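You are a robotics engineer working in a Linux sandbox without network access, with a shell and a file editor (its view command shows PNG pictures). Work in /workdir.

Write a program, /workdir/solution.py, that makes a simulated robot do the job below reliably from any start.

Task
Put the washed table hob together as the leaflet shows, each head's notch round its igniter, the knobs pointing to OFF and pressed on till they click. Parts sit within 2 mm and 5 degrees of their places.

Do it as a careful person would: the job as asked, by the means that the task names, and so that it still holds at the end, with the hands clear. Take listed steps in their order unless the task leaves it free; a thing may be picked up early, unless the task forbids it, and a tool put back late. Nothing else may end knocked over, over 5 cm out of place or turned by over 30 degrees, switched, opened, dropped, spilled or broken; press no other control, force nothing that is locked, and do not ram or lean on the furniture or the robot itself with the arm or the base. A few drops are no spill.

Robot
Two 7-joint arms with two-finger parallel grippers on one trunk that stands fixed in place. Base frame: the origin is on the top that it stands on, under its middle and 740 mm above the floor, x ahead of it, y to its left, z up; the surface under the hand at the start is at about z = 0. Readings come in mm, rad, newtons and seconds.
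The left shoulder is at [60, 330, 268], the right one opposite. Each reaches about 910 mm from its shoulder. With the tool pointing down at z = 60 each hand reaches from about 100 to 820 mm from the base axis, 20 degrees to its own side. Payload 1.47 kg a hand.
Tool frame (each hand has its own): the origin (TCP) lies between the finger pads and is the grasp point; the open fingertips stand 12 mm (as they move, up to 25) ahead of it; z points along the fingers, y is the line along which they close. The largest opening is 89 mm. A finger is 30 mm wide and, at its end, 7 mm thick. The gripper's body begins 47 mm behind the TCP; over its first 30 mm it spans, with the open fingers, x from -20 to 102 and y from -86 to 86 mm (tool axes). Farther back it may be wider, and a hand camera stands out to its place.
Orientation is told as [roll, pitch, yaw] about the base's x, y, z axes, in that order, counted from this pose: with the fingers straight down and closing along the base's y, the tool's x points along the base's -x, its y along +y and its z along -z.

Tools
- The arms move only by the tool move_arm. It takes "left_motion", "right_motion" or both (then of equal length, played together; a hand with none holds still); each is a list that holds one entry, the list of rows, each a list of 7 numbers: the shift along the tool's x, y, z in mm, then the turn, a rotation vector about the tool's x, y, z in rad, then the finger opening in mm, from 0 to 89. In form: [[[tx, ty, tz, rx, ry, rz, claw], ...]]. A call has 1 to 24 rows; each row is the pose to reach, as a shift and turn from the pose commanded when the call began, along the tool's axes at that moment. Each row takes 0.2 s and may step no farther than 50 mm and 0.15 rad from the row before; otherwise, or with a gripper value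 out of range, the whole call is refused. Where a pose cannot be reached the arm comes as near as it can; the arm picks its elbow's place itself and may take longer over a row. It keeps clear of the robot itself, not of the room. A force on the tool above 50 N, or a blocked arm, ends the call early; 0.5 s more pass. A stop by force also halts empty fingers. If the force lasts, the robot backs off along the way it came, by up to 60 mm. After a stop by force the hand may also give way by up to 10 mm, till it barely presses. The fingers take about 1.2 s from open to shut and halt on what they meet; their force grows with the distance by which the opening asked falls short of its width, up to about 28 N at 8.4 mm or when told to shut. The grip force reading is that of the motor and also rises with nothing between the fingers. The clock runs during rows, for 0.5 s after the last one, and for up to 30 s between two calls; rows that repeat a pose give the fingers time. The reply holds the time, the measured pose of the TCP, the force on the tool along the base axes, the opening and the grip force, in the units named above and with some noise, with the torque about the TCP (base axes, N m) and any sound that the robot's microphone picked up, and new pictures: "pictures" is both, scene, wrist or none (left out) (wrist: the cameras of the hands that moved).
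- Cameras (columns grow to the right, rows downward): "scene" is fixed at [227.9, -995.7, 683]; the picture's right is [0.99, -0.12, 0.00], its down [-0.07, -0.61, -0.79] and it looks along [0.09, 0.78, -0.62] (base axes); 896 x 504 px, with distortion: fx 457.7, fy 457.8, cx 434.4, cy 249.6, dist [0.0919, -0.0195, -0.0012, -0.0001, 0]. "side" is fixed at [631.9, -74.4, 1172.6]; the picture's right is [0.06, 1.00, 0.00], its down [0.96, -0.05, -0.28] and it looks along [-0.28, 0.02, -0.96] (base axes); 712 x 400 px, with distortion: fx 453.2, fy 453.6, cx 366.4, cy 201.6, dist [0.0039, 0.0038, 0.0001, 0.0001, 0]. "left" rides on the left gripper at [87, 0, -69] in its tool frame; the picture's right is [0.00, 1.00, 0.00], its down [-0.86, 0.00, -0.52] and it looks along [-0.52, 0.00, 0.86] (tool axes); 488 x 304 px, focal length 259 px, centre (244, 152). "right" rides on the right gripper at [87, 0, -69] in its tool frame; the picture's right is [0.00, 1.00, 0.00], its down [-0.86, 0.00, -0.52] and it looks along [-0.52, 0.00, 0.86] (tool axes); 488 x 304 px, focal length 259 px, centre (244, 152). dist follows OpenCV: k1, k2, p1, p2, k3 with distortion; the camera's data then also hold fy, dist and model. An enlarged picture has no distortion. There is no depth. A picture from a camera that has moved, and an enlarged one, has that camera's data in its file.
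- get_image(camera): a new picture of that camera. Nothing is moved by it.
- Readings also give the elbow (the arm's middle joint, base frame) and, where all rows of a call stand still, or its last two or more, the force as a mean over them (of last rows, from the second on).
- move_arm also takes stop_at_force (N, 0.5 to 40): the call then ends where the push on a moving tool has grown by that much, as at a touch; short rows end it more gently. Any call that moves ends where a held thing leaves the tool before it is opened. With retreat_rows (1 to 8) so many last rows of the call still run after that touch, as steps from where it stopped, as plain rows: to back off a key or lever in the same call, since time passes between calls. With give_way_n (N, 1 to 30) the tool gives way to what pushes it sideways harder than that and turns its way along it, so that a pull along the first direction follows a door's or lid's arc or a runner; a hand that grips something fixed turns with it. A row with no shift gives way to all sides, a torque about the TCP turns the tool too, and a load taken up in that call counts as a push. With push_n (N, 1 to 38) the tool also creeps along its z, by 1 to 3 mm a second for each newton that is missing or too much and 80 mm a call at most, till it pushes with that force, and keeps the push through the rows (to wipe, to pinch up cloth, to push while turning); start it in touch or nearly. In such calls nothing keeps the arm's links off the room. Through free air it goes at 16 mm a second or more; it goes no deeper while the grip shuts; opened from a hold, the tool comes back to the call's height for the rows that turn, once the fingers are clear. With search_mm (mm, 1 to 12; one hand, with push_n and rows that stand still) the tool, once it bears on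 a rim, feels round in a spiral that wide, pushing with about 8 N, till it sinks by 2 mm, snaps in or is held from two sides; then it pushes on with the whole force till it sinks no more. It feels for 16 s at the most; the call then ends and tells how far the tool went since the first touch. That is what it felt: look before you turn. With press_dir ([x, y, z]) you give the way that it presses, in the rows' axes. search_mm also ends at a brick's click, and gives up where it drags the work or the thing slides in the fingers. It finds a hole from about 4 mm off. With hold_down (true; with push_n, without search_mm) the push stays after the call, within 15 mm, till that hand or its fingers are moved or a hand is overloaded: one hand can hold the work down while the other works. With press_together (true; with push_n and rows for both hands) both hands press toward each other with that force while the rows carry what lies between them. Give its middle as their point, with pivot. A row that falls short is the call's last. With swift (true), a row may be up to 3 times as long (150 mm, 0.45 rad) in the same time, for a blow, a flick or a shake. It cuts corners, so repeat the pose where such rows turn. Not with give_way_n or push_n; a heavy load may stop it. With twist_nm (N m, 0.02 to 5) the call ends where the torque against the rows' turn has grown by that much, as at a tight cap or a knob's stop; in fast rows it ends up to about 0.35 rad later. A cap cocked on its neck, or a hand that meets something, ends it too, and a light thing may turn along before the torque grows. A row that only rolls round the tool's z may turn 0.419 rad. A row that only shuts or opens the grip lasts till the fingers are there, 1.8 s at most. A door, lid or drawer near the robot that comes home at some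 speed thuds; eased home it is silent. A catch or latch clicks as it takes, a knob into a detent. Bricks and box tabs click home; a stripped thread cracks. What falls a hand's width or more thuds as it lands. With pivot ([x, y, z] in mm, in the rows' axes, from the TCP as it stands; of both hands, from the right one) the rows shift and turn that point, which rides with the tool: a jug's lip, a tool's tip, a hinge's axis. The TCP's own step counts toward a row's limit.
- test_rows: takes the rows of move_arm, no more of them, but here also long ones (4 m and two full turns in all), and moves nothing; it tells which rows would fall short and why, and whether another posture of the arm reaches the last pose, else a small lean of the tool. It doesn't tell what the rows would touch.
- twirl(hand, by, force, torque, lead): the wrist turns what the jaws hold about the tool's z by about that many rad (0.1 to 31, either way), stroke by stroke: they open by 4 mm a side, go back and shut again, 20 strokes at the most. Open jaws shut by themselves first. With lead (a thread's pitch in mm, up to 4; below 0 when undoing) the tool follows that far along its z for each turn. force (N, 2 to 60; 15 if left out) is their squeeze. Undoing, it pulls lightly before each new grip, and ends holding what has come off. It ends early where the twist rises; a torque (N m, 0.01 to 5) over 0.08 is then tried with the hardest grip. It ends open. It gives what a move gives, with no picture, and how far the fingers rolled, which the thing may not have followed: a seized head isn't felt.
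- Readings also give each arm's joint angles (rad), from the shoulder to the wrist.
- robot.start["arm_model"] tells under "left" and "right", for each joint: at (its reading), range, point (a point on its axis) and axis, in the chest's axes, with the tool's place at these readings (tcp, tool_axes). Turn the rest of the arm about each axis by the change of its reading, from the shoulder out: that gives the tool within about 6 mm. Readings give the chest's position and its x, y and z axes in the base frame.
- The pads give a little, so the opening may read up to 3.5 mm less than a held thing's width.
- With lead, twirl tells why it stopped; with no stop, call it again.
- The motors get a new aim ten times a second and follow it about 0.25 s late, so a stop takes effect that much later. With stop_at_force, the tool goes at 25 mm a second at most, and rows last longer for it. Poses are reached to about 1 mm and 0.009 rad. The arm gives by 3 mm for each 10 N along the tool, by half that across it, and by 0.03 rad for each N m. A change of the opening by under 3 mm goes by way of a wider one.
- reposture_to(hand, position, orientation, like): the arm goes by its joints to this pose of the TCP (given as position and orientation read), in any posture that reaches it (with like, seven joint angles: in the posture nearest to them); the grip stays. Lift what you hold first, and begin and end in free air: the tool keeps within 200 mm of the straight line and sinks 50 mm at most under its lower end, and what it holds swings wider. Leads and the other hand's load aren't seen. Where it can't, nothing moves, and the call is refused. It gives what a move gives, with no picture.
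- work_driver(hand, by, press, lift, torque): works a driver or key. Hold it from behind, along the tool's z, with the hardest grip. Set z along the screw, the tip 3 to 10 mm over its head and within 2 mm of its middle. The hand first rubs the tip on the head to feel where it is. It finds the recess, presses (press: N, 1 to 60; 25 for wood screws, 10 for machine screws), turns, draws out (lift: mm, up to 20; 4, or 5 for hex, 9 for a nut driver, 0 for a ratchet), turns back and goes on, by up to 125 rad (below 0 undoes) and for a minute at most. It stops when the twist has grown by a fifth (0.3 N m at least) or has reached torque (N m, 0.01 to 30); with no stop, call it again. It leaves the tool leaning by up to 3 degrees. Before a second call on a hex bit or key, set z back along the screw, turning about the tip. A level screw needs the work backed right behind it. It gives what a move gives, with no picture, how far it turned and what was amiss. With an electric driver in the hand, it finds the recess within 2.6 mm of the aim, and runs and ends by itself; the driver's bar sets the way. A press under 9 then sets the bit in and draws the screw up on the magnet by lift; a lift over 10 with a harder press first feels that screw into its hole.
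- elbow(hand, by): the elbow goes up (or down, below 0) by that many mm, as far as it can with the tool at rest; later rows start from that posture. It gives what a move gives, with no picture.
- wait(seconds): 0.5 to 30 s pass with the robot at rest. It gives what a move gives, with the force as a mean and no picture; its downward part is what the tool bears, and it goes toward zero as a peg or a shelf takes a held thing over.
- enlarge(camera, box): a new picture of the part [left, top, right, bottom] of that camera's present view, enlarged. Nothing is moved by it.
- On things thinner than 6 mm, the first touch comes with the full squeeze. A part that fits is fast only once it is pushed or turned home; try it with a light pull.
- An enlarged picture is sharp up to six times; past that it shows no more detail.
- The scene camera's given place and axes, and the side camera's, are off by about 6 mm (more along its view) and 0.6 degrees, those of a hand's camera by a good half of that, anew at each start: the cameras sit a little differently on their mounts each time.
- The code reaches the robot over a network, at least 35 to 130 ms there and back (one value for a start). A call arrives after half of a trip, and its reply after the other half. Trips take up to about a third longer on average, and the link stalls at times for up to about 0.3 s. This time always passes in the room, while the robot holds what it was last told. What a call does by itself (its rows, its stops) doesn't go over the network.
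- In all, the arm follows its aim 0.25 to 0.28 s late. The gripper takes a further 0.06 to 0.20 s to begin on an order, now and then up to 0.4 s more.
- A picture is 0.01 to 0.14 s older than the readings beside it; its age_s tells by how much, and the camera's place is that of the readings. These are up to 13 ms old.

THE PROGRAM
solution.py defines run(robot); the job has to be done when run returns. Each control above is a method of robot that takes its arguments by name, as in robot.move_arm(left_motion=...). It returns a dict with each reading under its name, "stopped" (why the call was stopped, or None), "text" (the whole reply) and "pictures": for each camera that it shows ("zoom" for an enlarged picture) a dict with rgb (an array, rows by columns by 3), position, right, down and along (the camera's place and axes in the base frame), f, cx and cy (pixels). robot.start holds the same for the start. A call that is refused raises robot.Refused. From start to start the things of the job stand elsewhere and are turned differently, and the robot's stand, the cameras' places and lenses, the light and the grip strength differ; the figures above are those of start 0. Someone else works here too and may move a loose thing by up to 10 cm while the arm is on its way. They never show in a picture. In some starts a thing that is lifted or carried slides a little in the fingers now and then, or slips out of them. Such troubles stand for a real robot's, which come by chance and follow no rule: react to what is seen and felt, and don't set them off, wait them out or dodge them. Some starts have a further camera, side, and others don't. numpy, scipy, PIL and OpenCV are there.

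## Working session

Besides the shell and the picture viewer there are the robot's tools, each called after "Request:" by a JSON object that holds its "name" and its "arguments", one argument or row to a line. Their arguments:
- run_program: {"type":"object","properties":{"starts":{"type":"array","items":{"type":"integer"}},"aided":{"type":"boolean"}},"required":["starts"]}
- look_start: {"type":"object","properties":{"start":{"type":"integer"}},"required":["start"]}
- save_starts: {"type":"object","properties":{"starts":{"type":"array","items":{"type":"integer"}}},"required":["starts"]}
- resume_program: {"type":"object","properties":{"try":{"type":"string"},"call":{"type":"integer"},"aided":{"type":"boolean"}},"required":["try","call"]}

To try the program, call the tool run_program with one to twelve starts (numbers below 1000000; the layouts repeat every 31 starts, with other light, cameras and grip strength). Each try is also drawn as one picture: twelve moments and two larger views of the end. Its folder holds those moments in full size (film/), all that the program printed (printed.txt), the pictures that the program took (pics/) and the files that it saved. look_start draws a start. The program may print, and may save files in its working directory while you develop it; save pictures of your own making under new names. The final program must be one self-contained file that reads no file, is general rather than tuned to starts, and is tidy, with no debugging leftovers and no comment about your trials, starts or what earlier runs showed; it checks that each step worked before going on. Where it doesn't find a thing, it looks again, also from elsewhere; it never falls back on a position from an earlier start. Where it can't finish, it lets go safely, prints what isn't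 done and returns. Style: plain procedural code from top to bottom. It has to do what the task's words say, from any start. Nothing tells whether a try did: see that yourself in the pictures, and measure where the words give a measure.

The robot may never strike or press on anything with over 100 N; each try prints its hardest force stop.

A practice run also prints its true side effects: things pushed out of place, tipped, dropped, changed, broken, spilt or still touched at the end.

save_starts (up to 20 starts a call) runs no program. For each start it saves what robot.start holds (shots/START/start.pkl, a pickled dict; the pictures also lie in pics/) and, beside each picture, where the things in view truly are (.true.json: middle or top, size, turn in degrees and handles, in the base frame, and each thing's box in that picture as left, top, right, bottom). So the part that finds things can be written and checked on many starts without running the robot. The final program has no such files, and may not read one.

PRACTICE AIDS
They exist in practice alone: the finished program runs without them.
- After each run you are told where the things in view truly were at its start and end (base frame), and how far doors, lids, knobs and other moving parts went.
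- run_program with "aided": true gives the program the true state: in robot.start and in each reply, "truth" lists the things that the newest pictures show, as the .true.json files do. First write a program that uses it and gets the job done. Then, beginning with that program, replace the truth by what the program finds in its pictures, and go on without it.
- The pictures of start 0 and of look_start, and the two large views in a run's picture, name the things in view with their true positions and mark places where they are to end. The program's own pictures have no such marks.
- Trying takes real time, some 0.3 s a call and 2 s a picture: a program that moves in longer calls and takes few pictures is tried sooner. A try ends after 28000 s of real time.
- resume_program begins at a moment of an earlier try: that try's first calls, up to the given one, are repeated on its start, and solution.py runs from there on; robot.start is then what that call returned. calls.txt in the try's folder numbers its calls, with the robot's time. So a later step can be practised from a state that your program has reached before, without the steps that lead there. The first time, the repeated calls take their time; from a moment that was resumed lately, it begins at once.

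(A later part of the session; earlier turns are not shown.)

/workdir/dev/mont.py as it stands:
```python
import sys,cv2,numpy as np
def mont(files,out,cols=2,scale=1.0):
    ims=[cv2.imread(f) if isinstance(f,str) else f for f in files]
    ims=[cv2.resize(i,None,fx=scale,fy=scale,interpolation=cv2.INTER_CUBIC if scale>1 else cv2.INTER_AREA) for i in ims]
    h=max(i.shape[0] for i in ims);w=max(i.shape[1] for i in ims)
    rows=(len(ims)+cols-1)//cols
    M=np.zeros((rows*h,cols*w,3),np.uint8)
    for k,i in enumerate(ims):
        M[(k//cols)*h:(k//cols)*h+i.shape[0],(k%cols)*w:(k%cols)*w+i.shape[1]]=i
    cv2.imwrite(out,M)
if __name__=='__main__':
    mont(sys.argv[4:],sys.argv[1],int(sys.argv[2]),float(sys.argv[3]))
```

```bash
cd /workdir; cat src/i_steps.py; cat dev/hooks.py
```

```text
# ------------------------------------------------------------------- steps

FLAT = (3, 3, 0.01, 1e-4, 1e-4, 0.1)
LOOSE = (2.5, 2.5, 2.5, 0.06, 0.06, 0.1)


def close_view(arm, form, where, extra):
    return make_view(shoot_close(arm, middle_of(form, where), form.radius + extra))


def best_fit(form, view, guesses, spread, turn):
    """Fits the shape from the first guess and from the most promising others; gives pose and quality."""
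    merit = edge_match([view], rims_in_sight(form, guesses[0], view), guesses, 2.5)
    starts = [guesses[0]]
    for index in np.argsort(-merit)[:80]:
        if len(starts) < 6 and all(abs(untwist(between(start, guesses[index])) * (1, 1, 1, 30, 30, 0)).max() > 3
                                   for start in starts):
            starts.append(guesses[index])
    fits = [fit(form, [view], turned_to_fit(form, [view], start, 2.0, turn), spread, (2.5, 1.5)) for start in starts]
    where = max(fits, key=lambda result: result[1])[0]
    where = turned_to_fit(form, [view], where @ pose(yaw=heading(between(where, guesses[0]))), 1.0, turn)
    return fit(form, [view], where, spread, (1.5, 1.0, 0.7, 0.5))


def levelled(view, form, where, guess, doubt):
    """The pose slid along the line of sight to the height of guess, if a picture cannot tell the two apart."""
    middle = middle_of(form, where)
    ray, rise = middle - view.camera[:3, 3], middle_of(form, guess)[2] - middle[2]
    return pose(ray * rise / ray[2]) @ where if abs(rise) < doubt else where


def convincing(view, form, where, quality):
    return quality > 0.7 or (quality > 0.52 and looks_right(view, form, where))


def measure_standing(arm, form, guess):
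    """The pose of a part that stands near guess, by a close picture; None if it isn't there."""
    view = close_view(arm, form, guess, 20)
    guesses = np.array([guess] + [pose((x, y, 0)) @ guess for x, y in lattice(span(18, 2), span(18, 2))])
    where, quality = best_fit(form, view, guesses, FLAT, np.pi)
    return where if convincing(view, form, where, quality) else None


def measure_held(arm, part):
    """The part's pose in the tool frame, by a close picture; None if it cannot be made out."""
    guess = arm.tool @ part.held
    view = close_view(arm, part.form, guess, 10)
    pads = arm.tool @ pose((0, 0, tip_reach(arm.width) - 5))
    slides = lattice(span(10, 2.5), [0], np.arange(-2.5, 11, 2.5), [0], span(24, 8) * DEG, [0])
    guesses = np.array([guess] + [pads @ twist(slide) @ between(pads, guess) for slide in slides])
    where, quality = best_fit(part.form, view, guesses, LOOSE, 12 * DEG)
    where = levelled(view, part.form, where @ pose(yaw=like(part.form, guess, where)), guess, 1.8)
    return between(arm.tool, where) if quality > 0.45 else None


def like(form, guess, where):
    """The turn about its axis, of those that leave a shape the same, which brings where nearest to guess."""
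    angle = heading(between(where, guess))
    return form.period * round(angle / form.period) if form.period else angle


def measure_seated(arm, form, goal):
    """The pose of a part that was set down at goal, by a close picture; None if it isn't there or leans much."""
    view = close_view(arm, form, goal, 14)
    shifts = lattice(span(6, 2), span(6, 2), [0, 3, 6, 9], span(8, 8) * DEG, span(8, 8) * DEG, [0])
    where, quality = best_fit(form, view, np.array([goal] + [goal @ twist(shift) for shift in shifts]), LOOSE, np.pi)
    where = where @ pose(yaw=like(form, goal, where))
    if tilt(goal) < 1 * DEG and tilt(where) < 3.5 * DEG and abs(where[2, 3] - goal[2, 3]) < 4.5:
        x, y, _ = middle_of(form, levelled(view, form, where, goal, 5))
        where = fit(form, [view], pose((x, y, goal[2, 3]), heading(where)), FLAT, (1.0, 0.7, 0.5))[0]
    return where if convincing(view, form, where, quality) and tilt(where) < LEANING else None


def measure(arm, form, guess):
    """The pose of a part near guess; one that has tumbled is only checked, as one picture tells too little of it."""
    if tilt(guess) > LEANING:
        where, quality = fit(form, [close_view(arm, form, guess, 14)], guess, LOOSE)
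        return guess if quality > 0.33 and apart(where, guess) < 6 else None
    if guess[2, 3] > 8 or tilt(guess) > 4 * DEG:
        return measure_seated(arm, form, guess)
    return measure_standing(arm, form, pose(guess[:3, 3] * (1, 1, 0), heading(guess)))


def sits_right(where, goal, play):
    error = between(goal, where)
    return (np.hypot(*error[:2, 3]) < play and -3.0 < error[2, 3] < 1.8 and tilt(error) < 3.5 * DEG
            and abs(heading(error)) < 3.8 * DEG)


def lose(part, arm):
    """Notes that the part is not where it was thought to be; one that left the fingers is adrift."""
    part.adrift = part.where is None
    part.last_seen = arm.tool @ part.held if part.adrift else part.where
    part.where = part.held = arm.load = None


def is_home(world, part):
    """Whether the part, as last measured, sits in a place of its own on the hob."""
    goals = [goal @ pose(yaw=like(part.form, part.where, goal)) for goal in open_goals(world, part)]
    play = 1.6 if part.lifts < 3 else 2.0
    return any(sits_right(part.where, goal, play) for goal in goals) and (part.form.kind != "knob" or part.clicked)


def approach(world, part):
    """Brings a hand over the part and measures it there; gives the plan to go on with, or None."""
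    for _ in range(4):
        plan = choose_plan(world, part)
        if plan is None:
            return None
        arm, hold, expected = plan.arm, plan.grip, part.where
        if not travel(world, arm, hover_over(expected, hold), hold.opening):
            part.failures.append((arm, expected @ hold.tool))
            continue
        where = measure(arm, part.form, expected)
        if where is None:
            world.empty.append((part.form, expected))
            part.failures.append((arm, expected @ hold.tool))
            lose(part, arm)
            return None
        part.where = where @ pose(yaw=like(part.form, expected, where))
        part.done = is_home(world, part)
        if part.done:
            return None
        if apart(where, expected) < 6 and abs(heading(between(expected, part.where))) < 5 * DEG:
            return plan
    return None


def pick_up(part, plan):
    """Goes down, grips the part and lifts it; True if the fingers hold it."""
    arm, hold, start = plan.arm, plan.grip, part.where
    grasp = start @ hold.tool
    there = descend(arm, grasp, ((20, 20), (4, 5), (0, 4)), way_out(start, grasp))
    if there or np.linalg.norm((arm.tool - grasp)[:3, 3]) < 2.5:
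        held = between(arm.tool, start)
        set_fingers(arm, 0)
        if -4 < arm.width - hold.width < 3:
            part.origin, part.held, part.where, arm.load = start, held, None, part
            part.lifts, part.clicked = part.lifts + 1, False
            go(arm, raised(grasp, LIFT if start[2, 3] < 8 else ABOVE_SEAT), step=7)
            if still_held(arm, hold):
                return True
            lose(part, arm)
        set_fingers(arm, hold.opening)
    part.failures.append((arm, grasp))
    go(arm, hover_over(start, hold))
    if tilt(start) > LEANING and part.where is not None:
        lose(part, arm)
    return False


def still_held(arm, hold):
    return abs(arm.width - hold.width) < min(5, hold.width - 1.5)


def lower_onto(arm, part, goal):
    """Lowers the held part till it touches; gives the height that it then lacks to goal."""
    tool = goal @ np.linalg.inv(part.held)
    descend(arm, tool, ((20, 10), (11, 4), (3.5, 2.5), (-4, 2.5)), held=part.held)
    if not arm.stopped:
        go(arm, raised(arm.aim, min(0, 3 - (arm.tool @ part.held)[2, 3])), step=4, stop_at_force=6)
    return arm.tool[2, 3] - tool[2, 3]


def press(arm, force, **options):
    """Pushes straight down with that force."""
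    down = [float(value) for value in -arm.aim[2, :3]]
    move(arm, [arm.aim] * 8, push_n=force, press_dir=down, **options)
    arm.aim = frame(arm.tool[:3, 3], arm.aim[:3, :3])


def seat(arm, part, goal):
    """Sets the held part on its place on the hob; a knob is pressed on till it clicks."""
    arm.clicks = 0
    short = lower_onto(arm, part, goal)
    if short > 3.0 and not arm.clicks and arm.width > 1.5:
        press(arm, 9, search_mm=3)
    if part.form.kind == "knob" and not arm.clicks and arm.width > 1.5:
        press(arm, 22)
    part.clicked = arm.clicks > 0


def let_go(arm, hold):
    """Opens the fingers and draws the hand back to where its camera sees the part."""
    set_fingers(arm, arm.width + 13)
    go(arm, raised(arm.aim, 20), step=10)
    go(arm, raised(arm.aim, HOVER - 20), hold.opening)


def carry(world, part, plan):
    """Takes the held part over the plan's goal and measures it in the fingers; True if it can be set down there."""
    arm = plan.arm
    if not travel(world, arm, raised(plan.goal @ plan.grip.tool, ABOVE_SEAT)):
        return False
    if plan.purpose == "tip":
        return True
    for rise in (0, 25):
        if rise:
            go(arm, raised(arm.aim, rise))
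        held = measure_held(arm, part) if still_held(arm, plan.grip) else None
        if held is not None:
            part.held, tool = held, plan.goal @ np.linalg.inv(held)
            return tilt(between(tool, arm.aim)) < 4 * DEG or in_reach(arm, [raised(tool, 20), tool])
    return False


def put_down(world, part, plan):
    """Sets the held part down at the plan's goal, or else where it came from, and checks how it stands."""
    arm, hold, goal = plan.arm, plan.grip, plan.goal
    arrived = carry(world, part, plan)
    if not arrived and still_held(arm, hold):
        part.failures.append((arm, part.origin @ hold.tool))
        part.stuck.append((arm.name, plan.purpose))
        goal = part.origin
        if not travel(world, arm, raised(goal @ hold.tool, ABOVE_SEAT)):
            goal = raised(arm.aim @ part.held, -30)
    if not still_held(arm, hold):
        part.fell = True
        lose(part, arm)
        go(arm, raised(arm.aim, HOVER))
        return
    if tilt(goal) > LEANING or plan.purpose == "tip":
        descend(arm, goal @ hold.tool, ((0, 5),))
        lose(part, arm)
        let_go(arm, hold)
        return
    if arrived and plan.purpose == "seat":
        seat(arm, part, goal)
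    else:
        lower_onto(arm, part, goal)
    part.where, part.held, arm.load = arm.tool @ part.held, None, None
    let_go(arm, hold)
    where = measure(arm, part.form, goal if arrived else part.where)
    if where is None:
        part.failures.append((arm, goal @ hold.tool))
    else:
        part.where = where
        part.done = is_home(world, part)


def put_on_hob(world, part):
    """Works on one part until it sits in its place; True if it does."""
    while not part.done and part.attempts < 14:
        part.attempts += 1
        if part.where is None and not look_for(world, part):
            break
        plan = approach(world, part)
        if plan is not None and pick_up(part, plan):
            put_down(world, part, plan)
    return part.done


def check_others(world, fallen):
    """Looks at the parts that a falling one may have hit; any that has shifted is to be done again."""
    for part in world.parts:
        if part is not fallen and part.done and not part.clicked and stack_at(world, part.where)[-1] is part:
            middle = middle_of(part.form, part.where)
            arm = next((arm for arm in nearest_first(world, middle) if look_at(world, arm, middle, 170)), None)
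            if arm is not None:
                where = measure_seated(arm, part.form, part.where)
                part.done = where is not None and sits_right(where, part.where @ pose(yaw=like(part.form, where, part.where)), 1.5)


def make_parts():
    """The parts in the order of the leaflet's steps."""
    forms = [make(size) for make in (dish_shape, head_shape, ring_shape, cap_shape, support_shape) for size in SEATS]
    return [Record(form=form, where=None, held=None, done=False, clicked=False, fell=False, lifts=0, attempts=0,
                   failures=[], stuck=[], last_seen=pose((300, 0, 0))) for form in forms + [knob_shape()] * 2]


def assemble(world):
    """Puts the parts on in the leaflet's order, and stops at one that cannot be done."""
    across = [world.hob[1, 3]] + [part.where[1, 3] for part in world.parts if part.where is not None]
    world.table = (min(across), max(across))
    while not all(part.done for part in world.parts):
        part = next(part for part in world.parts if not part.done)
        if not put_on_hob(world, part):
            return
        if part.fell:
            part.fell = False
            check_others(world, part)


def run(robot):
    world = Record(arms=[make_arm(robot, "left"), make_arm(robot, "right")], parts=make_parts(),
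                   hob=None, leaflet=None, empty=[])
    if survey(world):
        assemble(world)
    else:
        print("The hob was not found.")
    for arm in world.arms:
        park(world, arm)
    missing = [f"{part.form.size} {part.form.kind}".strip() for part in world.parts if not part.done]
    print("Not done: " + ", ".join(missing) + "." if missing else "The hob is put together.")


# ===================== development hooks (not part of the final program) =====================
import pickle as _pk, time as _time, traceback as _tb
_D=Record(n=0,t=0.0,log=open('log.txt','w'),ctx='',world=None,last=None,tr='',bad=0,short=[],slips=0)
def _log(*a):
    _D.log.write(f'{_D.t:6.1f} '+' '.join(str(x) for x in a)+'\n'); _D.log.flush()
def _fmt(T):
    if T is None: return 'None'
    return f'({T[0,3]:.1f},{T[1,3]:.1f},{T[2,3]:.1f} y{heading(T)/DEG:.1f} t{min(tilt(T),np.pi-tilt(T))/DEG:.1f})'
def _err(A,B):
    if A is None or B is None: return 'None'
    e=untwist(between(A,B)); return '['+' '.join(f'{x:.1f}' for x in e[:3])+' |'+' '.join(f'{x/DEG:.1f}' for x in e[3:])+']'
def _wrap(name,after=None,before=None):
    f=globals()[name]
    def g(*a,**k):
        s=before(*a,**k) if before else None
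        r=f(*a,**k)
        if after: after(r,s,*a,**k)
        return r
    globals()[name]=g
def _nm(f): return (f.size[:1].upper()+f.kind)
def _readings(r,s,arm,reply):
    _D.t=reply['time_s']
    ex={k:v for k,v in reply.items() if any(w in k for w in('reach','heard','short','felt','search','block','clear'))}
    st=reply.get('stopped')
    if st and 'as much as was asked' in st: st=None
    if st or ex: _log('   !',arm.name,_fmt(arm.tool),'w',arm.width,'F',arm.force,str(st)[:110],str(ex)[:260])
    if st and 'left the tool' in st: _D.short.append('SLIP:'+_D.ctx)
_wrap('take_readings',_readings)
def _shot(r,s,arm,*a):
    _D.n+=1; p={k:r.picture[k] for k in('rgb','f','cx','cy')}
    p.update(hand=arm.name,tool=r.tool,width=r.width,mount=arm.mount,arm=dict(name=arm.name,mount=arm.mount,tint=arm.tint,calibrated=arm.calibrated),extra=None)
    _D.last=(f's{_D.n:03d}.pkl',p); _pk.dump(p,open(_D.last[0],'wb'))
_wrap('shoot',_shot); _wrap('shoot_close',_shot)
def _tag(**k):
    _D.last[1]['extra']=k; _pk.dump(_D.last[1],open(_D.last[0],'wb'))
def _bf(r,s,*a,**k): _D.fit=r
_wrap('best_fit',_bf)
def _meas(tag):
    def h(r,s,arm,form,guess):
        _tag(tag=tag,kind=form.kind,size=form.size,guess=guess,fit=_D.fit[0],q=_D.fit[1],ok=r is not None)
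        _log(' ',tag,_D.last[0],f'q{_D.fit[1]:.2f}',_fmt(r),'vs guess',_err(guess,r if r is not None else _D.fit[0]))
    return h
_wrap('measure_standing',_meas('standing')); _wrap('measure_seated',_meas('seated'))
def _held(r,s,arm,part):
    _tag(tag='held',kind=part.form.kind,size=part.form.size,guess=arm.tool@part.held,fit=_D.fit[0],q=_D.fit[1],ok=r is not None)
    d='None' if r is None else _err(np.eye(4),pose(-part.held[:3,3])@r@np.linalg.inv(part.held)@pose(part.held[:3,3]))
    _log('  held',_D.last[0],f'q{_D.fit[1]:.2f}','w',arm.width,'slide(tool)',d)
_wrap('measure_held',_held)
_wrap('adjust',lambda r,s,world,form,arms,shots,reaches:_log('adjust',[a.name for a in arms],len(shots),f'q{r:.2f}',_fmt(world.hob),*[_err(a.mount0,a.mount) for a in arms]))
def _ma(r,s,*a): r.mount0=r.mount
_wrap('make_arm',_ma)
def _sv(r,s,world):
    _D.world=world; _log('survey',r,'hob',_fmt(world.hob),'leaflet',_fmt(world.leaflet),*[_nm(p.form)+('?' if p.where is None else f'({p.where[0,3]:.0f},{p.where[1,3]:.0f})') for p in world.parts])
_wrap('survey',_sv)
def _plan(r,s,world,part):
    if r is None: return _log(' plan None')
    T=part.where@r.grip.tool; _log(' plan',r.arm.name,'j',np.round(r.arm.joints,1).tolist(),r.purpose,f'cost{r.cost:.1f} w{r.grip.width:.0f}',_fmt(T),f'roll{roll_of(r.arm,T)/DEG:.0f}->',_fmt(r.goal@r.grip.tool),f'roll{roll_of(r.arm,r.goal@r.grip.tool)/DEG:.0f}')
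    if r.purpose!='seat': _D.short.append(r.purpose+':'+_D.ctx)
_wrap('choose_plan',_plan)
def _reach(r,s,world,part,plan):
    if not r: _log('   unreachable',plan.arm.name,_fmt(part.where@plan.grip.tool),_D.tr[:200])
_wrap('reachable',_reach)
def _b(world,part): _D.ctx=_nm(part.form); _log('==',_D.ctx,_fmt(part.where)); _D.picks=0
def _a(r,s,world,part):
    if not r or _D.picks>1: _D.short.append(f'{_D.ctx}:{_D.picks}picks'+('' if r else ':FAILED'))
_wrap('put_on_hob',_a,_b)
_wrap('descend',lambda r,s,arm,goal,stages,*a,**k:not r and len(stages)<4 and _log('   touch at',_err(goal,arm.tool),'F',arm.force))
def _pu(r,s,part,plan): _D.picks+=1; _log('  pick',r,'w',plan.arm.width,'j',np.round(plan.arm.joints,1).tolist())
_wrap('pick_up',_pu)
_wrap('lower_onto',lambda r,s,arm,part,goal:_log(f'  lowered short {r:.1f}','xy err',(arm.tool@part.held-goal)[:2,3].round(1),'F',arm.force,'w',arm.width,'j',np.round(arm.joints,1).tolist()))
def _pr(r,s,arm,force,**k): _log('  press',force,k,'moved',(arm.tool-s)[:3,3].round(1),'F',arm.force); _D.short.append('press:'+_D.ctx)
_wrap('press',_pr,lambda arm,*a,**k:arm.tool)
def _lf(r,s,world,part): _log('  look_for',r,'near',part.last_seen[:3,3].round(),_fmt2(part.where)); _D.short.append('search:'+_D.ctx)
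def _fmt2(T): return 'None' if T is None else f'({T[0,3]:.1f},{T[1,3]:.1f},{T[2,3]:.1f} tilt{tilt(T)/DEG:.0f} az{np.arctan2(T[1,2],T[0,2])/DEG:.0f})'
def _ins(r,s,world,part,guess):
    _log('   inspect',_D.last[0],_fmt2(guess),'->',_fmt2(r),f'q{_D.lq:.2f}')
    if r is None or tilt(r)>LEANING: _D.short.append('insp:'+('None' if r is None else f't{tilt(r)/DEG:.0f}'))
    _tag(tag='inspect',kind=part.form.kind,size=part.form.size,guess=guess,fit=guess if r is None else r,q=_D.lq,ok=r is not None)
_wrap('inspect',_ins); _D.lq=0
for _n in('fit_knob','fit_support','fit_round_part'): _wrap(_n,lambda r,s,*a:setattr(_D,'lq',max([x[1] for x in r],default=0)))
_wrap('fallen_sightings',lambda r,s,*a:_log('   fallen',*[f'{o.weight:.2f}{_fmt2(o.where)}' for o in r[:3]]))
_wrap('measure',lambda r,s,arm,form,guess:tilt(guess)>LEANING and _log('  lying check',_D.last[0],r is not None))
_wrap('check_others',lambda r,s,world,p:_log('  check_others',[_nm(q.form) for q in world.parts[:[x is p for x in world.parts].index(True)] if not q.done]))
_wrap('look_for',_lf)
def _rt(r,s,world,arm,goal):
    if not r and not arm.stopped: _log('   no route',arm.name,_fmt(arm.aim),_fmt(goal),_D.tr[:160]); _D.short.append('noroute:'+_D.ctx)
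_wrap('follow_route',_rt)
def _wide(arm,part):
    shoot(arm); _tag(tag='wide',kind=part.form.kind,size=part.form.size,guess=arm.tool@part.held,fit=arm.tool@part.held,q=0,ok=True,hob=_D.world.hob)
def _rp(r,s,arm,goal): _log('  reposture',arm.name,r,s,np.round(arm.joints,1).tolist()); _D.short.append('repost')
_wrap('reposture',_rp,lambda arm,goal:np.round(arm.joints,1).tolist())
_run=run
def run(robot):
    tr=robot.test_rows
    class R:
        def __getattr__(s,k): return getattr(robot,k)
        def test_rows(s,**k):
            r=tr(**k); _D.tr=r['text']; _D.bad+='every row is in' not in _D.tr
            if _D.bad>120: raise RuntimeError('too many refusals')
            return r
    try: _run(R())
    except Exception: _log(_tb.format_exc()); print(_tb.format_exc()[-700:])
    print(*_D.short[:90],'refusals',_D.bad); _log('END',*_D.short)
```

```bash
cd /workdir; tail -60 runs/018_start11/log.txt | cut -c1-260; cat dev/pk.py; cat dev/drop2.py
```

```text
1227.7   lowered short 0.6 xy err [-0.2  0.4] F [-0.1  0.2 -2.5] w 38.0 j [1.7, -0.8, -1.4, 2.4, -0.9, 1.1, 1.0]
1231.2   seated s147.pkl q0.67 (440.6,260.8,62.0 y9.8 t0.0) vs guess [-0.1 0.5 0.0 |-0.0 -0.0 -0.3]
1234.4   seated s148.pkl q0.73 (267.5,230.6,62.0 y100.5 t0.0) vs guess [0.4 0.1 0.0 |0.0 -0.0 0.3]
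1234.4   check_others []
1234.4 == knob (282.6,55.0,-0.0 y-143.5 t0.0)
1234.4  plan left j [1.4, -1.2, -0.8, 2.8, -0.8, 1.5, 0.7] seat cost4.9 w35 (282.6,55.0,26.6 y96.5 t0.0) roll148-> (287.0,114.0,91.6 y-19.9 t0.0) roll24
1238.3   standing s149.pkl q0.74 (282.3,55.7,-0.0 y-143.7 t0.0) vs guess [-0.2 -0.7 -0.0 |0.0 -0.0 -0.2]
1246.5   pick True w 35.2 j [2.4, -0.8, -1.6, 2.6, -1.1, 0.9, 0.2]
1249.6   DROPPED knob
1273.8    inspect s152.pkl (314.8,-35.8,0.0 tilt0 az160) -> (314.6,-35.8,-0.0 tilt0 az0) q0.76
1273.8   look_for True near [287.  93.  89.] (314.6,-35.8,-0.0 tilt0 az0)
1273.8  plan right j [-0.6, -0.7, 1.3, 2.6, 1.2, 1.0, -1.7] seat cost0.6 w12 (314.6,-35.8,40.1 y160.2 t0.0) roll111-> (287.0,114.0,105.1 y-79.9 t0.0) roll217
1282.3   standing s153.pkl q0.65 (314.5,-35.4,-0.0 y-20.5 t0.0) vs guess [-0.3 0.3 -0.0 |0.0 -0.0 -0.7]
1290.5   pick True w 12.0 j [-0.8, -1.1, 1.6, 2.4, 1.2, 1.2, 0.4]
1294.8   held s154.pkl q0.73 w 12.0 slide(tool) [1.2 -0.3 -0.0 |0.0 3.1 -0.5]
1299.9    ! right (287.3,114.3,106.5 y-79.8 t2.3) w 12.0 F [-0.1  1.  -1.6] None {'heard': 'snap'}
1299.9   lowered short 0.2 xy err [0.2 0.6] F [-0.1  1.  -1.6] w 12.0 j [-0.9, -0.8, 1.8, 2.0, 0.9, 1.1, -1.2]
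1303.5   seated s155.pkl q0.77 (287.2,113.7,65.0 y100.2 t0.0) vs guess [-0.3 -0.0 0.0 |0.0 -0.0 0.1]
1321.7   seated s156.pkl q0.69 (267.5,230.5,62.0 y100.5 t0.0) vs guess [0.3 0.1 0.0 |0.0 -0.0 0.3]
1324.6   seated s157.pkl q0.69 (440.7,260.8,62.0 y9.8 t0.0) vs guess [0.1 0.1 0.0 |-0.0 0.0 -0.0]
1324.6   check_others []
1324.6 == knob (631.7,412.1,0.0 y-92.5 t0.0)
1324.6  plan left j [1.5, -0.7, -1.2, 2.4, -0.7, 1.1, 0.6] seat cost0.8 w12 (631.7,412.1,40.1 y-92.5 t0.0) roll259-> (461.3,145.1,105.1 y100.1 t0.0) roll125
1329.3   standing s158.pkl q0.67 (633.0,412.7,-0.0 y-95.2 t0.0) vs guess [-0.6 1.3 -0.0 |0.0 -0.0 -2.7]
1337.4   pick True w 12.0 j [2.3, -0.8, -2.3, 1.7, -0.7, 1.0, 1.8]
1341.9   DROPPED knob
1378.1    fallen 1.22(536.5,216.4,72.8 tilt110 az1) 1.22(453.6,210.0,91.8 tilt111 az-84) 1.14(408.5,240.4,142.0 tilt110 az1)
1378.1    fallen 1.36(553.2,161.4,16.9 tilt70 az-2) 1.36(514.9,119.2,17.9 tilt84 az91) 1.30(533.2,177.4,78.9 tilt70 az-2)
1378.1    fallen 1.47(522.9,326.8,18.0 tilt88 az-164) 1.44(526.9,290.8,18.0 tilt88 az-164) 1.29(306.7,283.8,80.7 tilt103 az66)
1378.1    fallen 1.53(524.5,306.4,18.0 tilt88 az-164) 1.37(532.7,284.3,17.8 tilt83 az176) 1.18(524.5,329.5,17.2 tilt73 az-172)
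1424.3    inspect s164.pkl (524.5,306.4,18.0 tilt88 az-164) -> None q0.38
1433.8    inspect s166.pkl (553.2,161.4,16.9 tilt70 az-2) -> None q0.38
1440.8    inspect s168.pkl (532.7,284.3,17.8 tilt83 az176) -> None q0.36
1455.7    fallen 1.31(250.1,78.6,76.9 tilt111 az-84) 1.30(318.8,87.0,79.9 tilt96 az-92) 1.28(286.8,75.1,17.9 tilt84 az91)
1455.7    fallen 1.23(537.6,244.0,67.9 tilt103 az66) 1.05(547.3,223.8,16.7 tilt69 az83) 1.03(445.0,311.2,79.8 tilt81 az-99)
1455.7    fallen 1.06(136.7,807.4,19.8 tilt111 az-84) 1.06(112.7,807.4,19.8 tilt111 az-84) 1.02(503.0,857.0,23.6 tilt107 az171)
1483.5    inspect s173.pkl (250.1,78.6,76.9 tilt111 az-84) -> None q0.28
1492.8    inspect s175.pkl (318.8,87.0,79.9 tilt96 az-92) -> None q0.36
1506.5    inspect s177.pkl (286.8,75.1,17.9 tilt84 az91) -> None q0.40
1533.7    fallen 1.24(506.6,114.4,17.3 tilt75 az103) 1.21(474.6,110.4,17.3 tilt75 az103) 1.19(444.7,109.6,76.1 tilt111 az-84)
1533.7    fallen 1.14(217.6,-506.8,18.1 tilt99 az98) 1.10(257.6,-506.8,18.1 tilt99 az98) 1.07(644.0,-512.0,18.2 tilt100 az-124)
1533.7    fallen 1.30(114.8,-538.3,17.9 tilt97 az46) 1.20(91.8,-539.1,18.0 tilt88 az58) 1.11(96.3,-516.4,19.1 tilt105 az-104)
1566.3    inspect s182.pkl (114.8,-538.3,17.9 tilt97 az46) -> None q0.30
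1585.0    inspect s184.pkl (506.6,114.4,17.3 tilt75 az103) -> None q0.32
1596.1    inspect s186.pkl (474.6,110.4,17.3 tilt75 az103) -> (456.2,142.2,19.6 tilt93 az-79) q0.45
1596.1   look_for True near [492. 170.  88.] (456.2,142.2,19.6 tilt93 az-79)
1596.1  plan None
1596.1  plan None
1596.1  plan None
1596.1  plan None
1596.1  plan None
1596.1  plan None
1596.1  plan None
1596.1  plan None
1596.1  plan None
1596.1  plan None
1596.1  plan None
1596.1  plan None
1596.1  plan None
1612.0 END |DROP:Ldish insp:t35 search:Ldish Ldish:2picks |DROP:Sdish search:Sdish Sdish:2picks |DROP:Lhead insp:t180 search:Lhead tip:Lhead search:Lhead Lhead:3picks |DROP:Shead search:Shead insp:None search:Shead Shead:3picks |DROP:Lring search:Lring Lring:2
import sys,pickle,cv2,os
sys.path.insert(0,'/workdir/dev')
from mont import mont
ims=[]
for f in sys.argv[4:]:
    im=pickle.load(open(f,'rb'))['rgb'][:,:,::-1].copy(); cv2.putText(im,os.path.basename(f)[:-4],(2,12),0,.45,(0,255,0)); ims.append(im)
mont(ims,sys.argv[1],int(sys.argv[2]),float(sys.argv[3]))

# ---- experiment: let each part go once on the way, to exercise the recovery
_fr=follow_route; _D.rng=None; _D.dropped=[]
def follow_route(world, arm, goal):
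    part=arm.load
    if _D.rng is None: _D.rng=np.random.default_rng(int(abs(arm.robot.start['left_position'][0]*1000+arm.robot.start['right_position'][1]*77)))
    if part is None or any(p is part for p in _D.dropped) or goal[2,3]<75 or tilt(part.origin)>LEANING: return _fr(world,arm,goal)
    _D.dropped.append(part)
    way=next((w for w in routes(world,arm,arm.aim,goal,arm.width,wrist_roll(arm),part,part.held) if in_reach(arm,w)),None)
    if way is None: return _fr(world,arm,goal)
    edge=[k for k,T in enumerate(way) if over_hob(world,T@part.held,5)]
    k=max((edge[0] if edge else len(way)-3)-int(_D.rng.integers(1,4)),0)
    if k>18:
        if not move(arm,way[:k-10]): return False
        way=way[k-10:]; k=10
    way=way[:min(22,k+6)]; rows=rows_to(arm,way)
    for r in rows[k:]: r[6]=89.0
    take_readings(arm,arm.robot.move_arm(**{arm.name+'_motion':[rows]})); arm.aim=arm.tool; arm.opening=89.0
    _log('  DROPPED',_D.ctx); _D.short.append('|DROP:'+_D.ctx)
    return False
```

```bash
cd /workdir; for r in 018_start0 018_start11 018_start24 018_start9; do echo == $r; grep -n -B5 'pick False' runs/$r/log.txt | cut -c1-250; done | head -120
```

```text
== 018_start0
32- 264.5   seated s049.pkl q0.90 (191.4,-52.3,62.0 y-21.6 t0.0) vs guess [0.1 -0.2 0.0 |-0.0 -0.0 0.0]
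33- 264.5   check_others []
34- 264.5 == Lhead (220.0,-599.8,-0.0 y-79.9 t0.0)
35- 264.5  plan right j [2.3, -1.0, -1.1, 2.7, -0.9, 1.3, 0.8] seat cost1.5 w56 (220.0,-599.8,31.2 y100.1 t0.0) roll159-> (192.4,-51.6,94.2 y88.1 t0.0) roll24
36- 271.3   standing s050.pkl q0.80 (220.0,-599.8,-0.0 y-80.9 t0.0) vs guess [0.1 0.1 -0.0 |-0.0 -0.0 -1.0]
37: 281.7   pick False w 73.8 j [0.4, -1.6, -1.3, 2.6, -1.3, 1.8, 1.4]
--
66- 539.6   pick True w 55.5 j [2.2, -0.5, -1.6, 2.6, -0.3, 1.1, 0.8]
67- 561.4    inspect s070.pkl (252.5,193.1,-0.0 tilt0 az-89) -> (253.8,192.8,0.0 tilt0 az0) q0.91
68- 561.4   look_for True near [231. 170.  53.] (253.8,192.8,0.0 tilt0 az0)
69- 561.4  plan left j [1.1, -1.0, -0.5, 3.2, -0.8, 0.9, 1.3] seat cost1.0 w56 (253.8,192.8,31.2 y-94.3 t0.0) roll301-> (192.4,-51.6,94.2 y88.1 t0.0) roll159
70- 567.6   standing s071.pkl q0.83 (253.2,193.2,-0.0 y84.9 t0.0) vs guess [0.3 0.6 -0.0 |-0.0 -0.0 -0.8]
71: 579.8   pick False w 73.3 j [1.0, -0.7, -0.4, 3.0, -0.3, 0.9, 2.4]
== 018_start11
66- 509.8   DROPPED Shead
67- 521.2    inspect s071.pkl (590.0,394.6,-0.0 tilt0 az130) -> (590.5,395.7,0.0 tilt0 az0) q0.80
68- 521.2   look_for True near [481. 302.  87.] (590.5,395.7,0.0 tilt0 az0)
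69- 521.2  plan left j [0.4, 0.3, -0.5, 2.2, -0.1, 0.5, 0.9] seat cost1.7 w45 (592.4,396.3,34.8 y-161.1 t10.0) roll191-> (442.0,258.8,97.8 y130.1 t10.0) roll144
70- 526.3   standing s072.pkl q0.80 (590.1,395.4,-0.0 y-12.0 t0.0) vs guess [-0.4 -0.4 -0.0 |0.0 -0.0 -0.9]
71: 536.7   pick False w 62.9 j [0.1, 0.5, -0.3, 1.7, 0.2, 1.1, 0.1]
== 018_start24
60- 390.5    ! left (268.2,487.8,59.7 y-104.8 t1.0) w 0.0 F [-0.8  0.9 -0.1] stopped in row 7 (left hand): the held thing left the tool; the commanded pose is now the measured one {}
61- 400.8    inspect s065.pkl (282.4,382.1,-0.0 tilt0 az-132) -> (283.5,381.7,-0.0 tilt0 az0) q0.77
62- 400.8   look_for True near [268. 488.  27.] (283.5,381.7,-0.0 tilt0 az0)
63- 400.8  plan left j [0.7, -1.3, -0.9, 3.1, -1.2, 1.3, 1.6] seat cost2.2 w45 (285.4,382.0,34.8 y-170.2 t10.0) roll177-> (242.2,147.5,97.8 y-89.1 t10.0) roll308
64- 406.2   standing s066.pkl q0.78 (283.3,381.5,0.0 y8.1 t0.0) vs guess [-0.2 -0.1 0.0 |0.0 -0.0 -1.7]
65: 416.2   pick False w 62.4 j [1.0, -1.3, -1.2, 2.8, -0.9, 1.6, 0.8]
== 018_start9
```

```bash
cd /workdir; sed -n 34,72p runs/018_start0/log.txt | cut -c1-230; echo; sed -n 69,78p runs/018_start11/log.txt | cut -c1-230; echo; sed -n 56,72p runs/018_start24/log.txt | cut -c1-230; grep -c 'pick False' runs/014_*/log.txt
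```

```text
 264.5 == Lhead (220.0,-599.8,-0.0 y-79.9 t0.0)
 264.5  plan right j [2.3, -1.0, -1.1, 2.7, -0.9, 1.3, 0.8] seat cost1.5 w56 (220.0,-599.8,31.2 y100.1 t0.0) roll159-> (192.4,-51.6,94.2 y88.1 t0.0) roll24
 271.3   standing s050.pkl q0.80 (220.0,-599.8,-0.0 y-80.9 t0.0) vs guess [0.1 0.1 -0.0 |-0.0 -0.0 -1.0]
 281.7   pick False w 73.8 j [0.4, -1.6, -1.3, 2.6, -1.3, 1.8, 1.4]
 281.7  plan right j [0.4, -1.6, -1.3, 2.6, -1.3, 1.8, 1.4] seat cost1.9 w56 (220.0,-599.8,31.2 y129.1 t0.0) roll188-> (192.4,-51.6,94.2 y118.1 t0.0) roll54
 283.6   standing s051.pkl q0.00 None vs guess [0.0 0.0 0.0 |-0.0 -0.0 -100.0]
 286.3   look_for True near [ 220. -600.   -0.] (234.6,-689.5,-0.0 tilt0 az118)
 286.3  plan right j [0.1, -1.8, -0.7, 2.9, -1.1, 1.6, 0.7] seat cost2.7 w56 (234.6,-689.5,31.2 y57.5 t0.0) roll122-> (192.4,-51.6,94.2 y43.1 t0.0) roll339
 290.8   standing s053.pkl q0.80 (234.8,-689.6,0.0 y-77.1 t0.0) vs guess [0.1 0.1 0.0 |-0.0 0.0 0.3]
 299.5   pick True w 55.4 j [0.6, -1.2, -1.6, 2.4, -1.3, 1.2, 1.9]
 309.2   DROPPED Lhead
 347.2    fallen 1.22(153.2,-58.4,92.2 tilt49 az160) 1.12(193.1,-239.3,8.5 tilt34 az35) 1.06(122.0,-42.7,95.2 tilt132 az-24)
 347.2    fallen 1.38(205.3,-236.8,28.6 tilt156 az-153) 1.08(137.4,-289.5,31.5 tilt52 az-147) 1.07(143.7,-323.3,33.2 tilt56 az-180)
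 347.2    fallen 1.17(194.9,-238.6,24.0 tilt180 az89) 1.07(430.3,-58.8,95.4 tilt124 az179) 1.05(95.1,-257.4,29.5 tilt47 az-115)
 347.2    fallen 1.47(203.7,-239.9,27.7 tilt160 az122) 1.12(147.0,-75.3,86.7 tilt49 az160) 1.08(232.9,51.7,10.2 tilt38 az88)
 400.1    inspect s059.pkl (203.7,-239.9,27.7 tilt160 az122) -> (198.1,-237.8,23.3 tilt180 az3) q0.82
 400.1   look_for True near [ 247. -159.   92.] (198.1,-237.8,23.3 tilt180 az3)
 400.1    unreachable right (199.9,-242.8,27.2 y108.3 t33.0) right hand would fall short: row 9 (row 9: the arm would meet the robot's body; short by 33.0 mm and 0.0 rad; another posture of the arm reaches the last pose)
 409.8    unreachable right (199.9,-242.8,27.2 y108.3 t33.0) right hand would fall short: row 9 (row 9: the arm would meet the robot's body; short by 25.0 mm and 0.0 rad; another posture of the arm reaches the last pose)
 409.8    unreachable right (199.9,-242.8,27.2 y108.3 t33.0) right hand would fall short: row 9 (row 9: the arm would meet the robot's body; short by 25.0 mm and 0.0 rad; another posture of the arm reaches the last pose)
 409.8    unreachable right (199.9,-242.8,27.2 y108.3 t33.0) right hand would fall short: row 9 (row 9: the arm would meet the robot's body; short by 25.0 mm and 0.0 rad; another posture of the arm reaches the last pose)
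 409.8  plan left j [0.2, -1.3, -0.7, 2.1, -0.8, 2.1, 1.0] tip cost17.2 w55 (198.2,-237.8,23.6 y93.3 t0.0) roll170-> (200.0,140.0,28.4 y36.4 t0.0) roll90
 424.7   lying check s060.pkl True
 433.5   pick True w 55.7 j [1.8, 0.7, -0.5, 1.7, 0.4, 0.9, -0.5]
 478.7    fallen 1.48(202.7,137.6,27.7 tilt160 az122) 1.09(139.7,9.7,80.2 tilt56 az-180) 0.99(114.9,293.7,48.2 tilt132 az-24)
 478.7    fallen 1.40(194.6,134.9,29.1 tilt154 az69) 0.97(403.3,-11.5,76.9 tilt48 az23) 0.92(78.2,270.8,48.3 tilt129 az-76)
 478.7    fallen 1.46(205.0,142.8,28.6 tilt156 az-153) 1.13(361.0,27.4,79.5 tilt55 az-95) 1.13(139.5,312.4,33.2 tilt56 az-180)
 478.7    fallen 1.51(204.0,142.6,26.7 tilt167 az174) 1.32(349.9,46.0,79.5 tilt55 az-95) 1.23(189.7,31.7,95.4 tilt125 az94)
 524.3    inspect s066.pkl (204.0,142.6,26.7 tilt167 az174) -> (200.2,141.0,22.8 tilt180 az-72) q0.80
 524.3   look_for True near [200. 141.  28.] (200.2,141.0,22.8 tilt180 az-72)
 524.3  plan left j [1.5, -1.1, -0.6, 3.2, -0.9, 1.0, 1.3] tip cost2.9 w55 (205.4,139.8,27.2 y168.0 t33.0) roll206-> (235.0,175.0,56.8 y48.5 t84.0) roll43
 530.5   lying check s067.pkl True
 539.6   pick True w 55.5 j [2.2, -0.5, -1.6, 2.6, -0.3, 1.1, 0.8]
 561.4    inspect s070.pkl (252.5,193.1,-0.0 tilt0 az-89) -> (253.8,192.8,0.0 tilt0 az0) q0.91
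 561.4   look_for True near [231. 170.  53.] (253.8,192.8,0.0 tilt0 az0)
 561.4  plan left j [1.1, -1.0, -0.5, 3.2, -0.8, 0.9, 1.3] seat cost1.0 w56 (253.8,192.8,31.2 y-94.3 t0.0) roll301-> (192.4,-51.6,94.2 y88.1 t0.0) roll159
 567.6   standing s071.pkl q0.83 (253.2,193.2,-0.0 y84.9 t0.0) vs guess [0.3 0.6 -0.0 |-0.0 -0.0 -0.8]
 579.8   pick False w 73.3 j [1.0, -0.7, -0.4, 3.0, -0.3, 0.9, 2.4]
 590.9    inspect s074.pkl (252.9,193.3,-0.0 tilt0 az-88) -> (253.3,193.3,-0.0 tilt0 az0) q0.83

 521.2  plan left j [0.4, 0.3, -0.5, 2.2, -0.1, 0.5, 0.9] seat cost1.7 w45 (592.4,396.3,34.8 y-161.1 t10.0) roll191-> (442.0,258.8,97.8 y130.1 t10.0) roll144
 526.3   standing s072.pkl q0.80 (590.1,395.4,-0.0 y-12.0 t0.0) vs guess [-0.4 -0.4 -0.0 |0.0 -0.0 -0.9]
 536.7   pick False w 62.9 j [0.1, 0.5, -0.3, 1.7, 0.2, 1.1, 0.1]
 536.7  plan left j [0.1, 0.5, -0.3, 1.7, 0.2, 1.1, 0.1] seat cost2.4 w45 (590.0,395.4,32.9 y168.0 t0.0) roll161-> (440.8,260.3,95.9 y100.1 t0.0) roll110
 539.1   standing s073.pkl q0.06 None vs guess [13.9 19.7 -0.0 |0.0 0.0 57.6]
 545.0    inspect s075.pkl (590.1,395.4,-0.0 tilt0 az-169) -> None q0.07
 556.4    inspect s078.pkl (571.2,469.5,-0.0 tilt0 az139) -> (571.4,469.4,0.0 tilt0 az0) q0.75
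 556.4   look_for True near [590. 395.  -0.] (571.4,469.4,0.0 tilt0 az0)
 556.4  plan left j [1.0, 0.8, -1.3, 2.1, 0.9, 0.8, 0.3] seat cost3.1 w45 (571.4,469.4,32.9 y140.3 t0.0) roll125-> (440.8,260.3,95.9 y70.1 t0.0) roll80
 564.1   standing s079.pkl q0.79 (570.9,469.2,-0.0 y-8.7 t0.0) vs guess [-0.4 -0.4 -0.0 |-0.0 -0.0 1.1]

 373.4   look_for True near [260. 241.  87.] (283.9,336.1,-0.0 tilt0 az0)
 373.4  plan left j [0.9, -1.4, -0.9, 3.1, -1.2, 1.4, 1.6] relay cost1.9 w45 (283.9,336.1,32.9 y-91.2 t0.0) roll267-> (270.0,490.0,32.9 y-105.0 t0.0) roll218
 380.0   standing s062.pkl q0.76 (284.1,336.0,-0.0 y14.4 t0.0) vs guess [0.1 -0.1 -0.0 |0.0 -0.0 0.6]
 388.3   pick True w 44.8 j [0.9, -1.0, -1.3, 3.0, -1.2, 1.1, 2.3]
 390.5    ! left (268.2,487.8,59.7 y-104.8 t1.0) w 0.0 F [-0.8  0.9 -0.1] stopped in row 7 (left hand): the held thing left the tool; the commanded pose is now the measured one {}
 400.8    inspect s065.pkl (282.4,382.1,-0.0 tilt0 az-132) -> (283.5,381.7,-0.0 tilt0 az0) q0.77
 400.8   look_for True near [268. 488.  27.] (283.5,381.7,-0.0 tilt0 az0)
 400.8  plan left j [0.7, -1.3, -0.9, 3.1, -1.2, 1.3, 1.6] seat cost2.2 w45 (285.4,382.0,34.8 y-170.2 t10.0) roll177-> (242.2,147.5,97.8 y-89.1 t10.0) roll308
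 406.2   standing s066.pkl q0.78 (283.3,381.5,0.0 y8.1 t0.0) vs guess [-0.2 -0.1 0.0 |0.0 -0.0 -1.7]
 416.2   pick False w 62.4 j [1.0, -1.3, -1.2, 2.8, -0.9, 1.6, 0.8]
 416.2  plan left j [1.0, -1.3, -1.2, 2.8, -0.9, 1.6, 0.8] seat cost2.5 w45 (283.3,381.5,32.9 y158.1 t0.0) roll145-> (242.2,145.5,95.9 y-119.1 t0.0) roll286
 418.4   standing s067.pkl q0.01 None vs guess [-7.4 -17.2 0.0 |-0.0 -0.0 4.0]
 423.4    inspect s069.pkl (283.3,381.5,0.0 tilt0 az-142) -> None q0.01
 435.7    inspect s072.pkl (236.0,327.8,-0.0 tilt0 az-145) -> (235.8,327.7,-0.0 tilt0 az0) q0.77
 435.7   look_for True near [283. 381.   0.] (235.8,327.7,-0.0 tilt0 az0)
 435.7  plan left j [0.8, -1.4, -1.0, 3.1, -1.0, 1.5, 1.6] relay cost4.0 w45 (235.3,332.7,36.3 y-84.7 t27.0) roll240-> (270.0,495.0,36.3 y-90.0 t27.0) roll217
 442.1   standing s073.pkl q0.72 (236.2,327.9,0.0 y5.5 t0.0) vs guess [0.4 0.1 0.0 |-0.0 -0.0 0.1]
runs/014_start12/log.txt:0
runs/014_start14/log.txt:1
runs/014_start16/log.txt:1
runs/014_start17/log.txt:0
runs/014_start18/log.txt:3
runs/014_start19/log.txt:2
runs/014_start22/log.txt:0
runs/014_start23/log.txt:0
runs/014_start24/log.txt:0
runs/014_start25/log.txt:1
runs/014_start26/log.txt:0
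runs/014_start27/log.txt:0
```

```bash
cd /workdir; python3 dev/pk.py view/k11.png 3 1.2 runs/018_start11/s15[89].pkl runs/018_start11/s16[0-2].pkl runs/018_start11/s166.pkl; head -5 runs/018_start0/calls.txt; awk '$0 ~ /27[0-9]\.[0-9]|28[0-2]\.[0-9]/' runs/018_start0/calls.txt | head -20
```

```text
1 0.2 s test_rows
2 5.2 s move_arm
3 8.7 s move_arm
4 8.8 s test_rows
5 13.4 s move_arm
189 270.1 s move_arm
190 271.3 s move_arm
191 271.3 s enlarge
192 274.7 s move_arm
193 276.0 s move_arm
194 277.0 s move_arm
195 278.8 s move_arm
196 280.6 s move_arm
197 281.7 s move_arm
198 282.0 s test_rows
199 282.1 s test_rows
735 1270.7 s move_arm
736 1271.7 s move_arm
737 1271.8 s enlarge
738 1271.9 s test_rows
739 1274.7 s move_arm
740 1274.7 s enlarge
741 1276.4 s test_rows
742 1276.5 s test_rows
743 1280.2 s move_arm
```

View /workdir/view/k11.png

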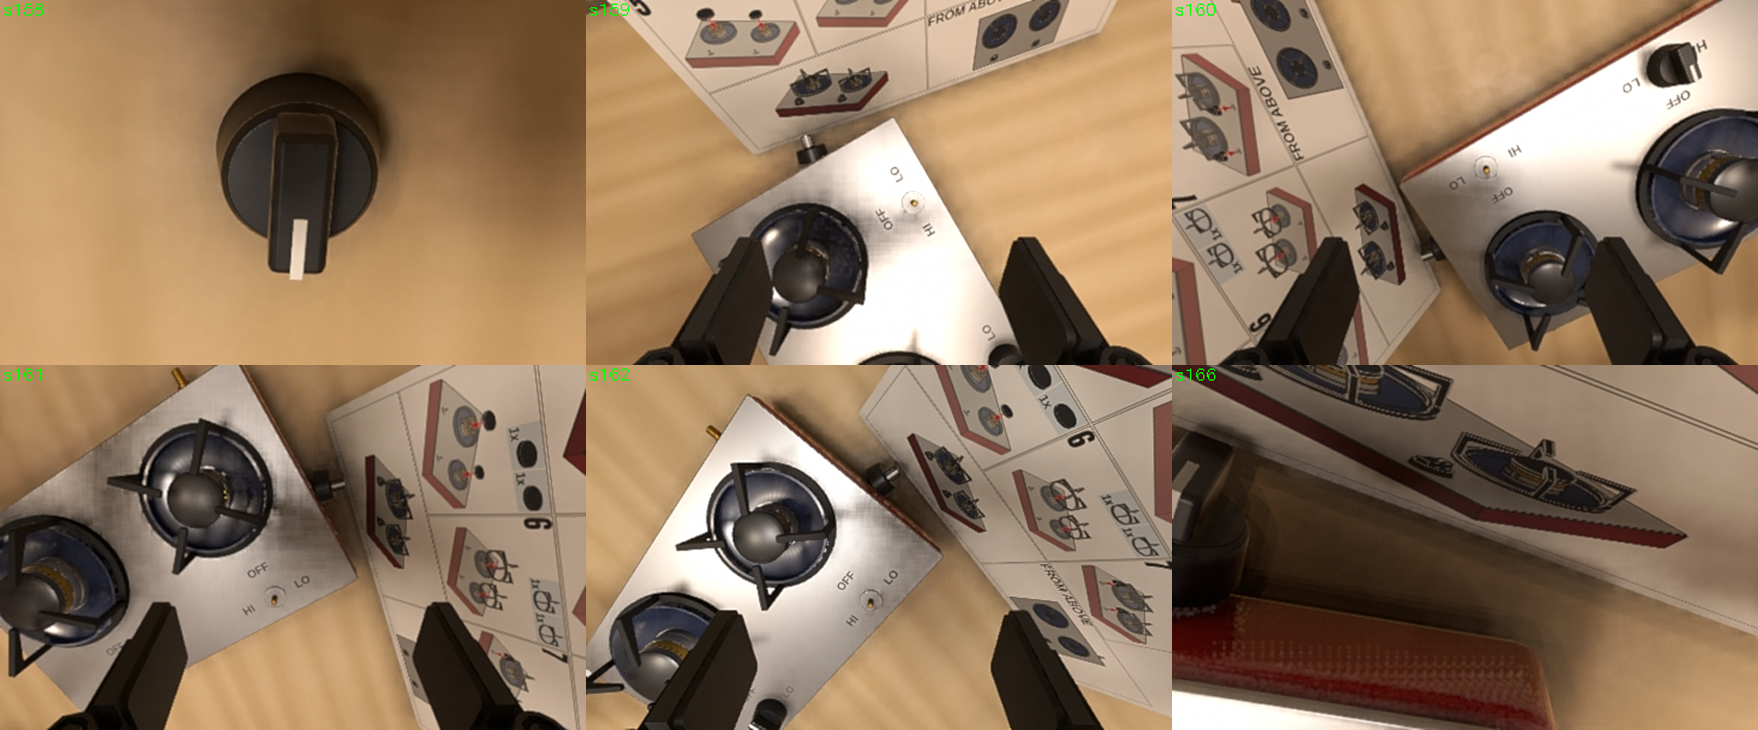

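```bash
cd /workdir; sed -n 71,80p runs/018_start0/log.txt | cut -c1-230; ls runs/018_start0 | grep -v pkl; grep -n -i -A3 'head' runs/018_start0/printed.txt | head -20 | cut -c1-300
```

```text
 579.8   pick False w 73.3 j [1.0, -0.7, -0.4, 3.0, -0.3, 0.9, 2.4]
 590.9    inspect s074.pkl (252.9,193.3,-0.0 tilt0 az-88) -> (253.3,193.3,-0.0 tilt0 az0) q0.83
 590.9   look_for True near [253. 193.  14.] (253.3,193.3,-0.0 tilt0 az0)
 590.9  plan left j [1.4, -1.2, -0.8, 3.1, -1.1, 1.1, 1.5] seat cost1.7 w56 (253.3,193.3,31.2 y-124.5 t0.0) roll271-> (192.4,-51.6,94.2 y58.1 t0.0) roll129
 595.8   standing s075.pkl q0.85 (253.6,193.0,-0.0 y86.0 t0.0) vs guess [-0.3 -0.4 -0.0 |-0.0 -0.0 0.5]
 604.3   pick True w 55.6 j [1.4, -0.6, -1.1, 3.0, -0.9, 0.7, 2.2]
 611.0   held s076.pkl q0.78 w 55.6 slide(tool) [0.1 0.1 0.0 |-0.2 -0.1 0.8]
 616.1   lowered short 0.1 xy err [-0.4 -0.7] F [ 1.3 -0.4  1.1] w 55.6 j [2.8, -0.8, -1.5, 2.4, -1.0, 1.1, -0.2]
 619.6   seated s077.pkl q0.80 (192.0,-52.3,63.0 y-91.7 t0.0) vs guess [0.6 -0.4 0.0 |0.0 0.0 0.1]
 637.9   seated s078.pkl q0.83 (369.5,-57.0,62.0 y31.1 t0.0) vs guess [0.5 -0.0 -0.0 |0.0 -0.0 1.1]
calls.txt
film
film.png
log.txt
pics
printed.txt
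solution.py
2:|DROP:Ldish search:Ldish Ldish:2picks |DROP:Sdish search:Sdish Sdish:2picks search:Lhead |DROP:Lhead insp:t180 search:Lhead tip:Lhead insp:t180 search:Lhead tip:Lhead search:Lhead search:Lhead Lhead:6picks |DROP:Shead search:Shead Shead:2picks |DROP:Lring search:Lring Lring:2picks |DROP:Sring sear
```

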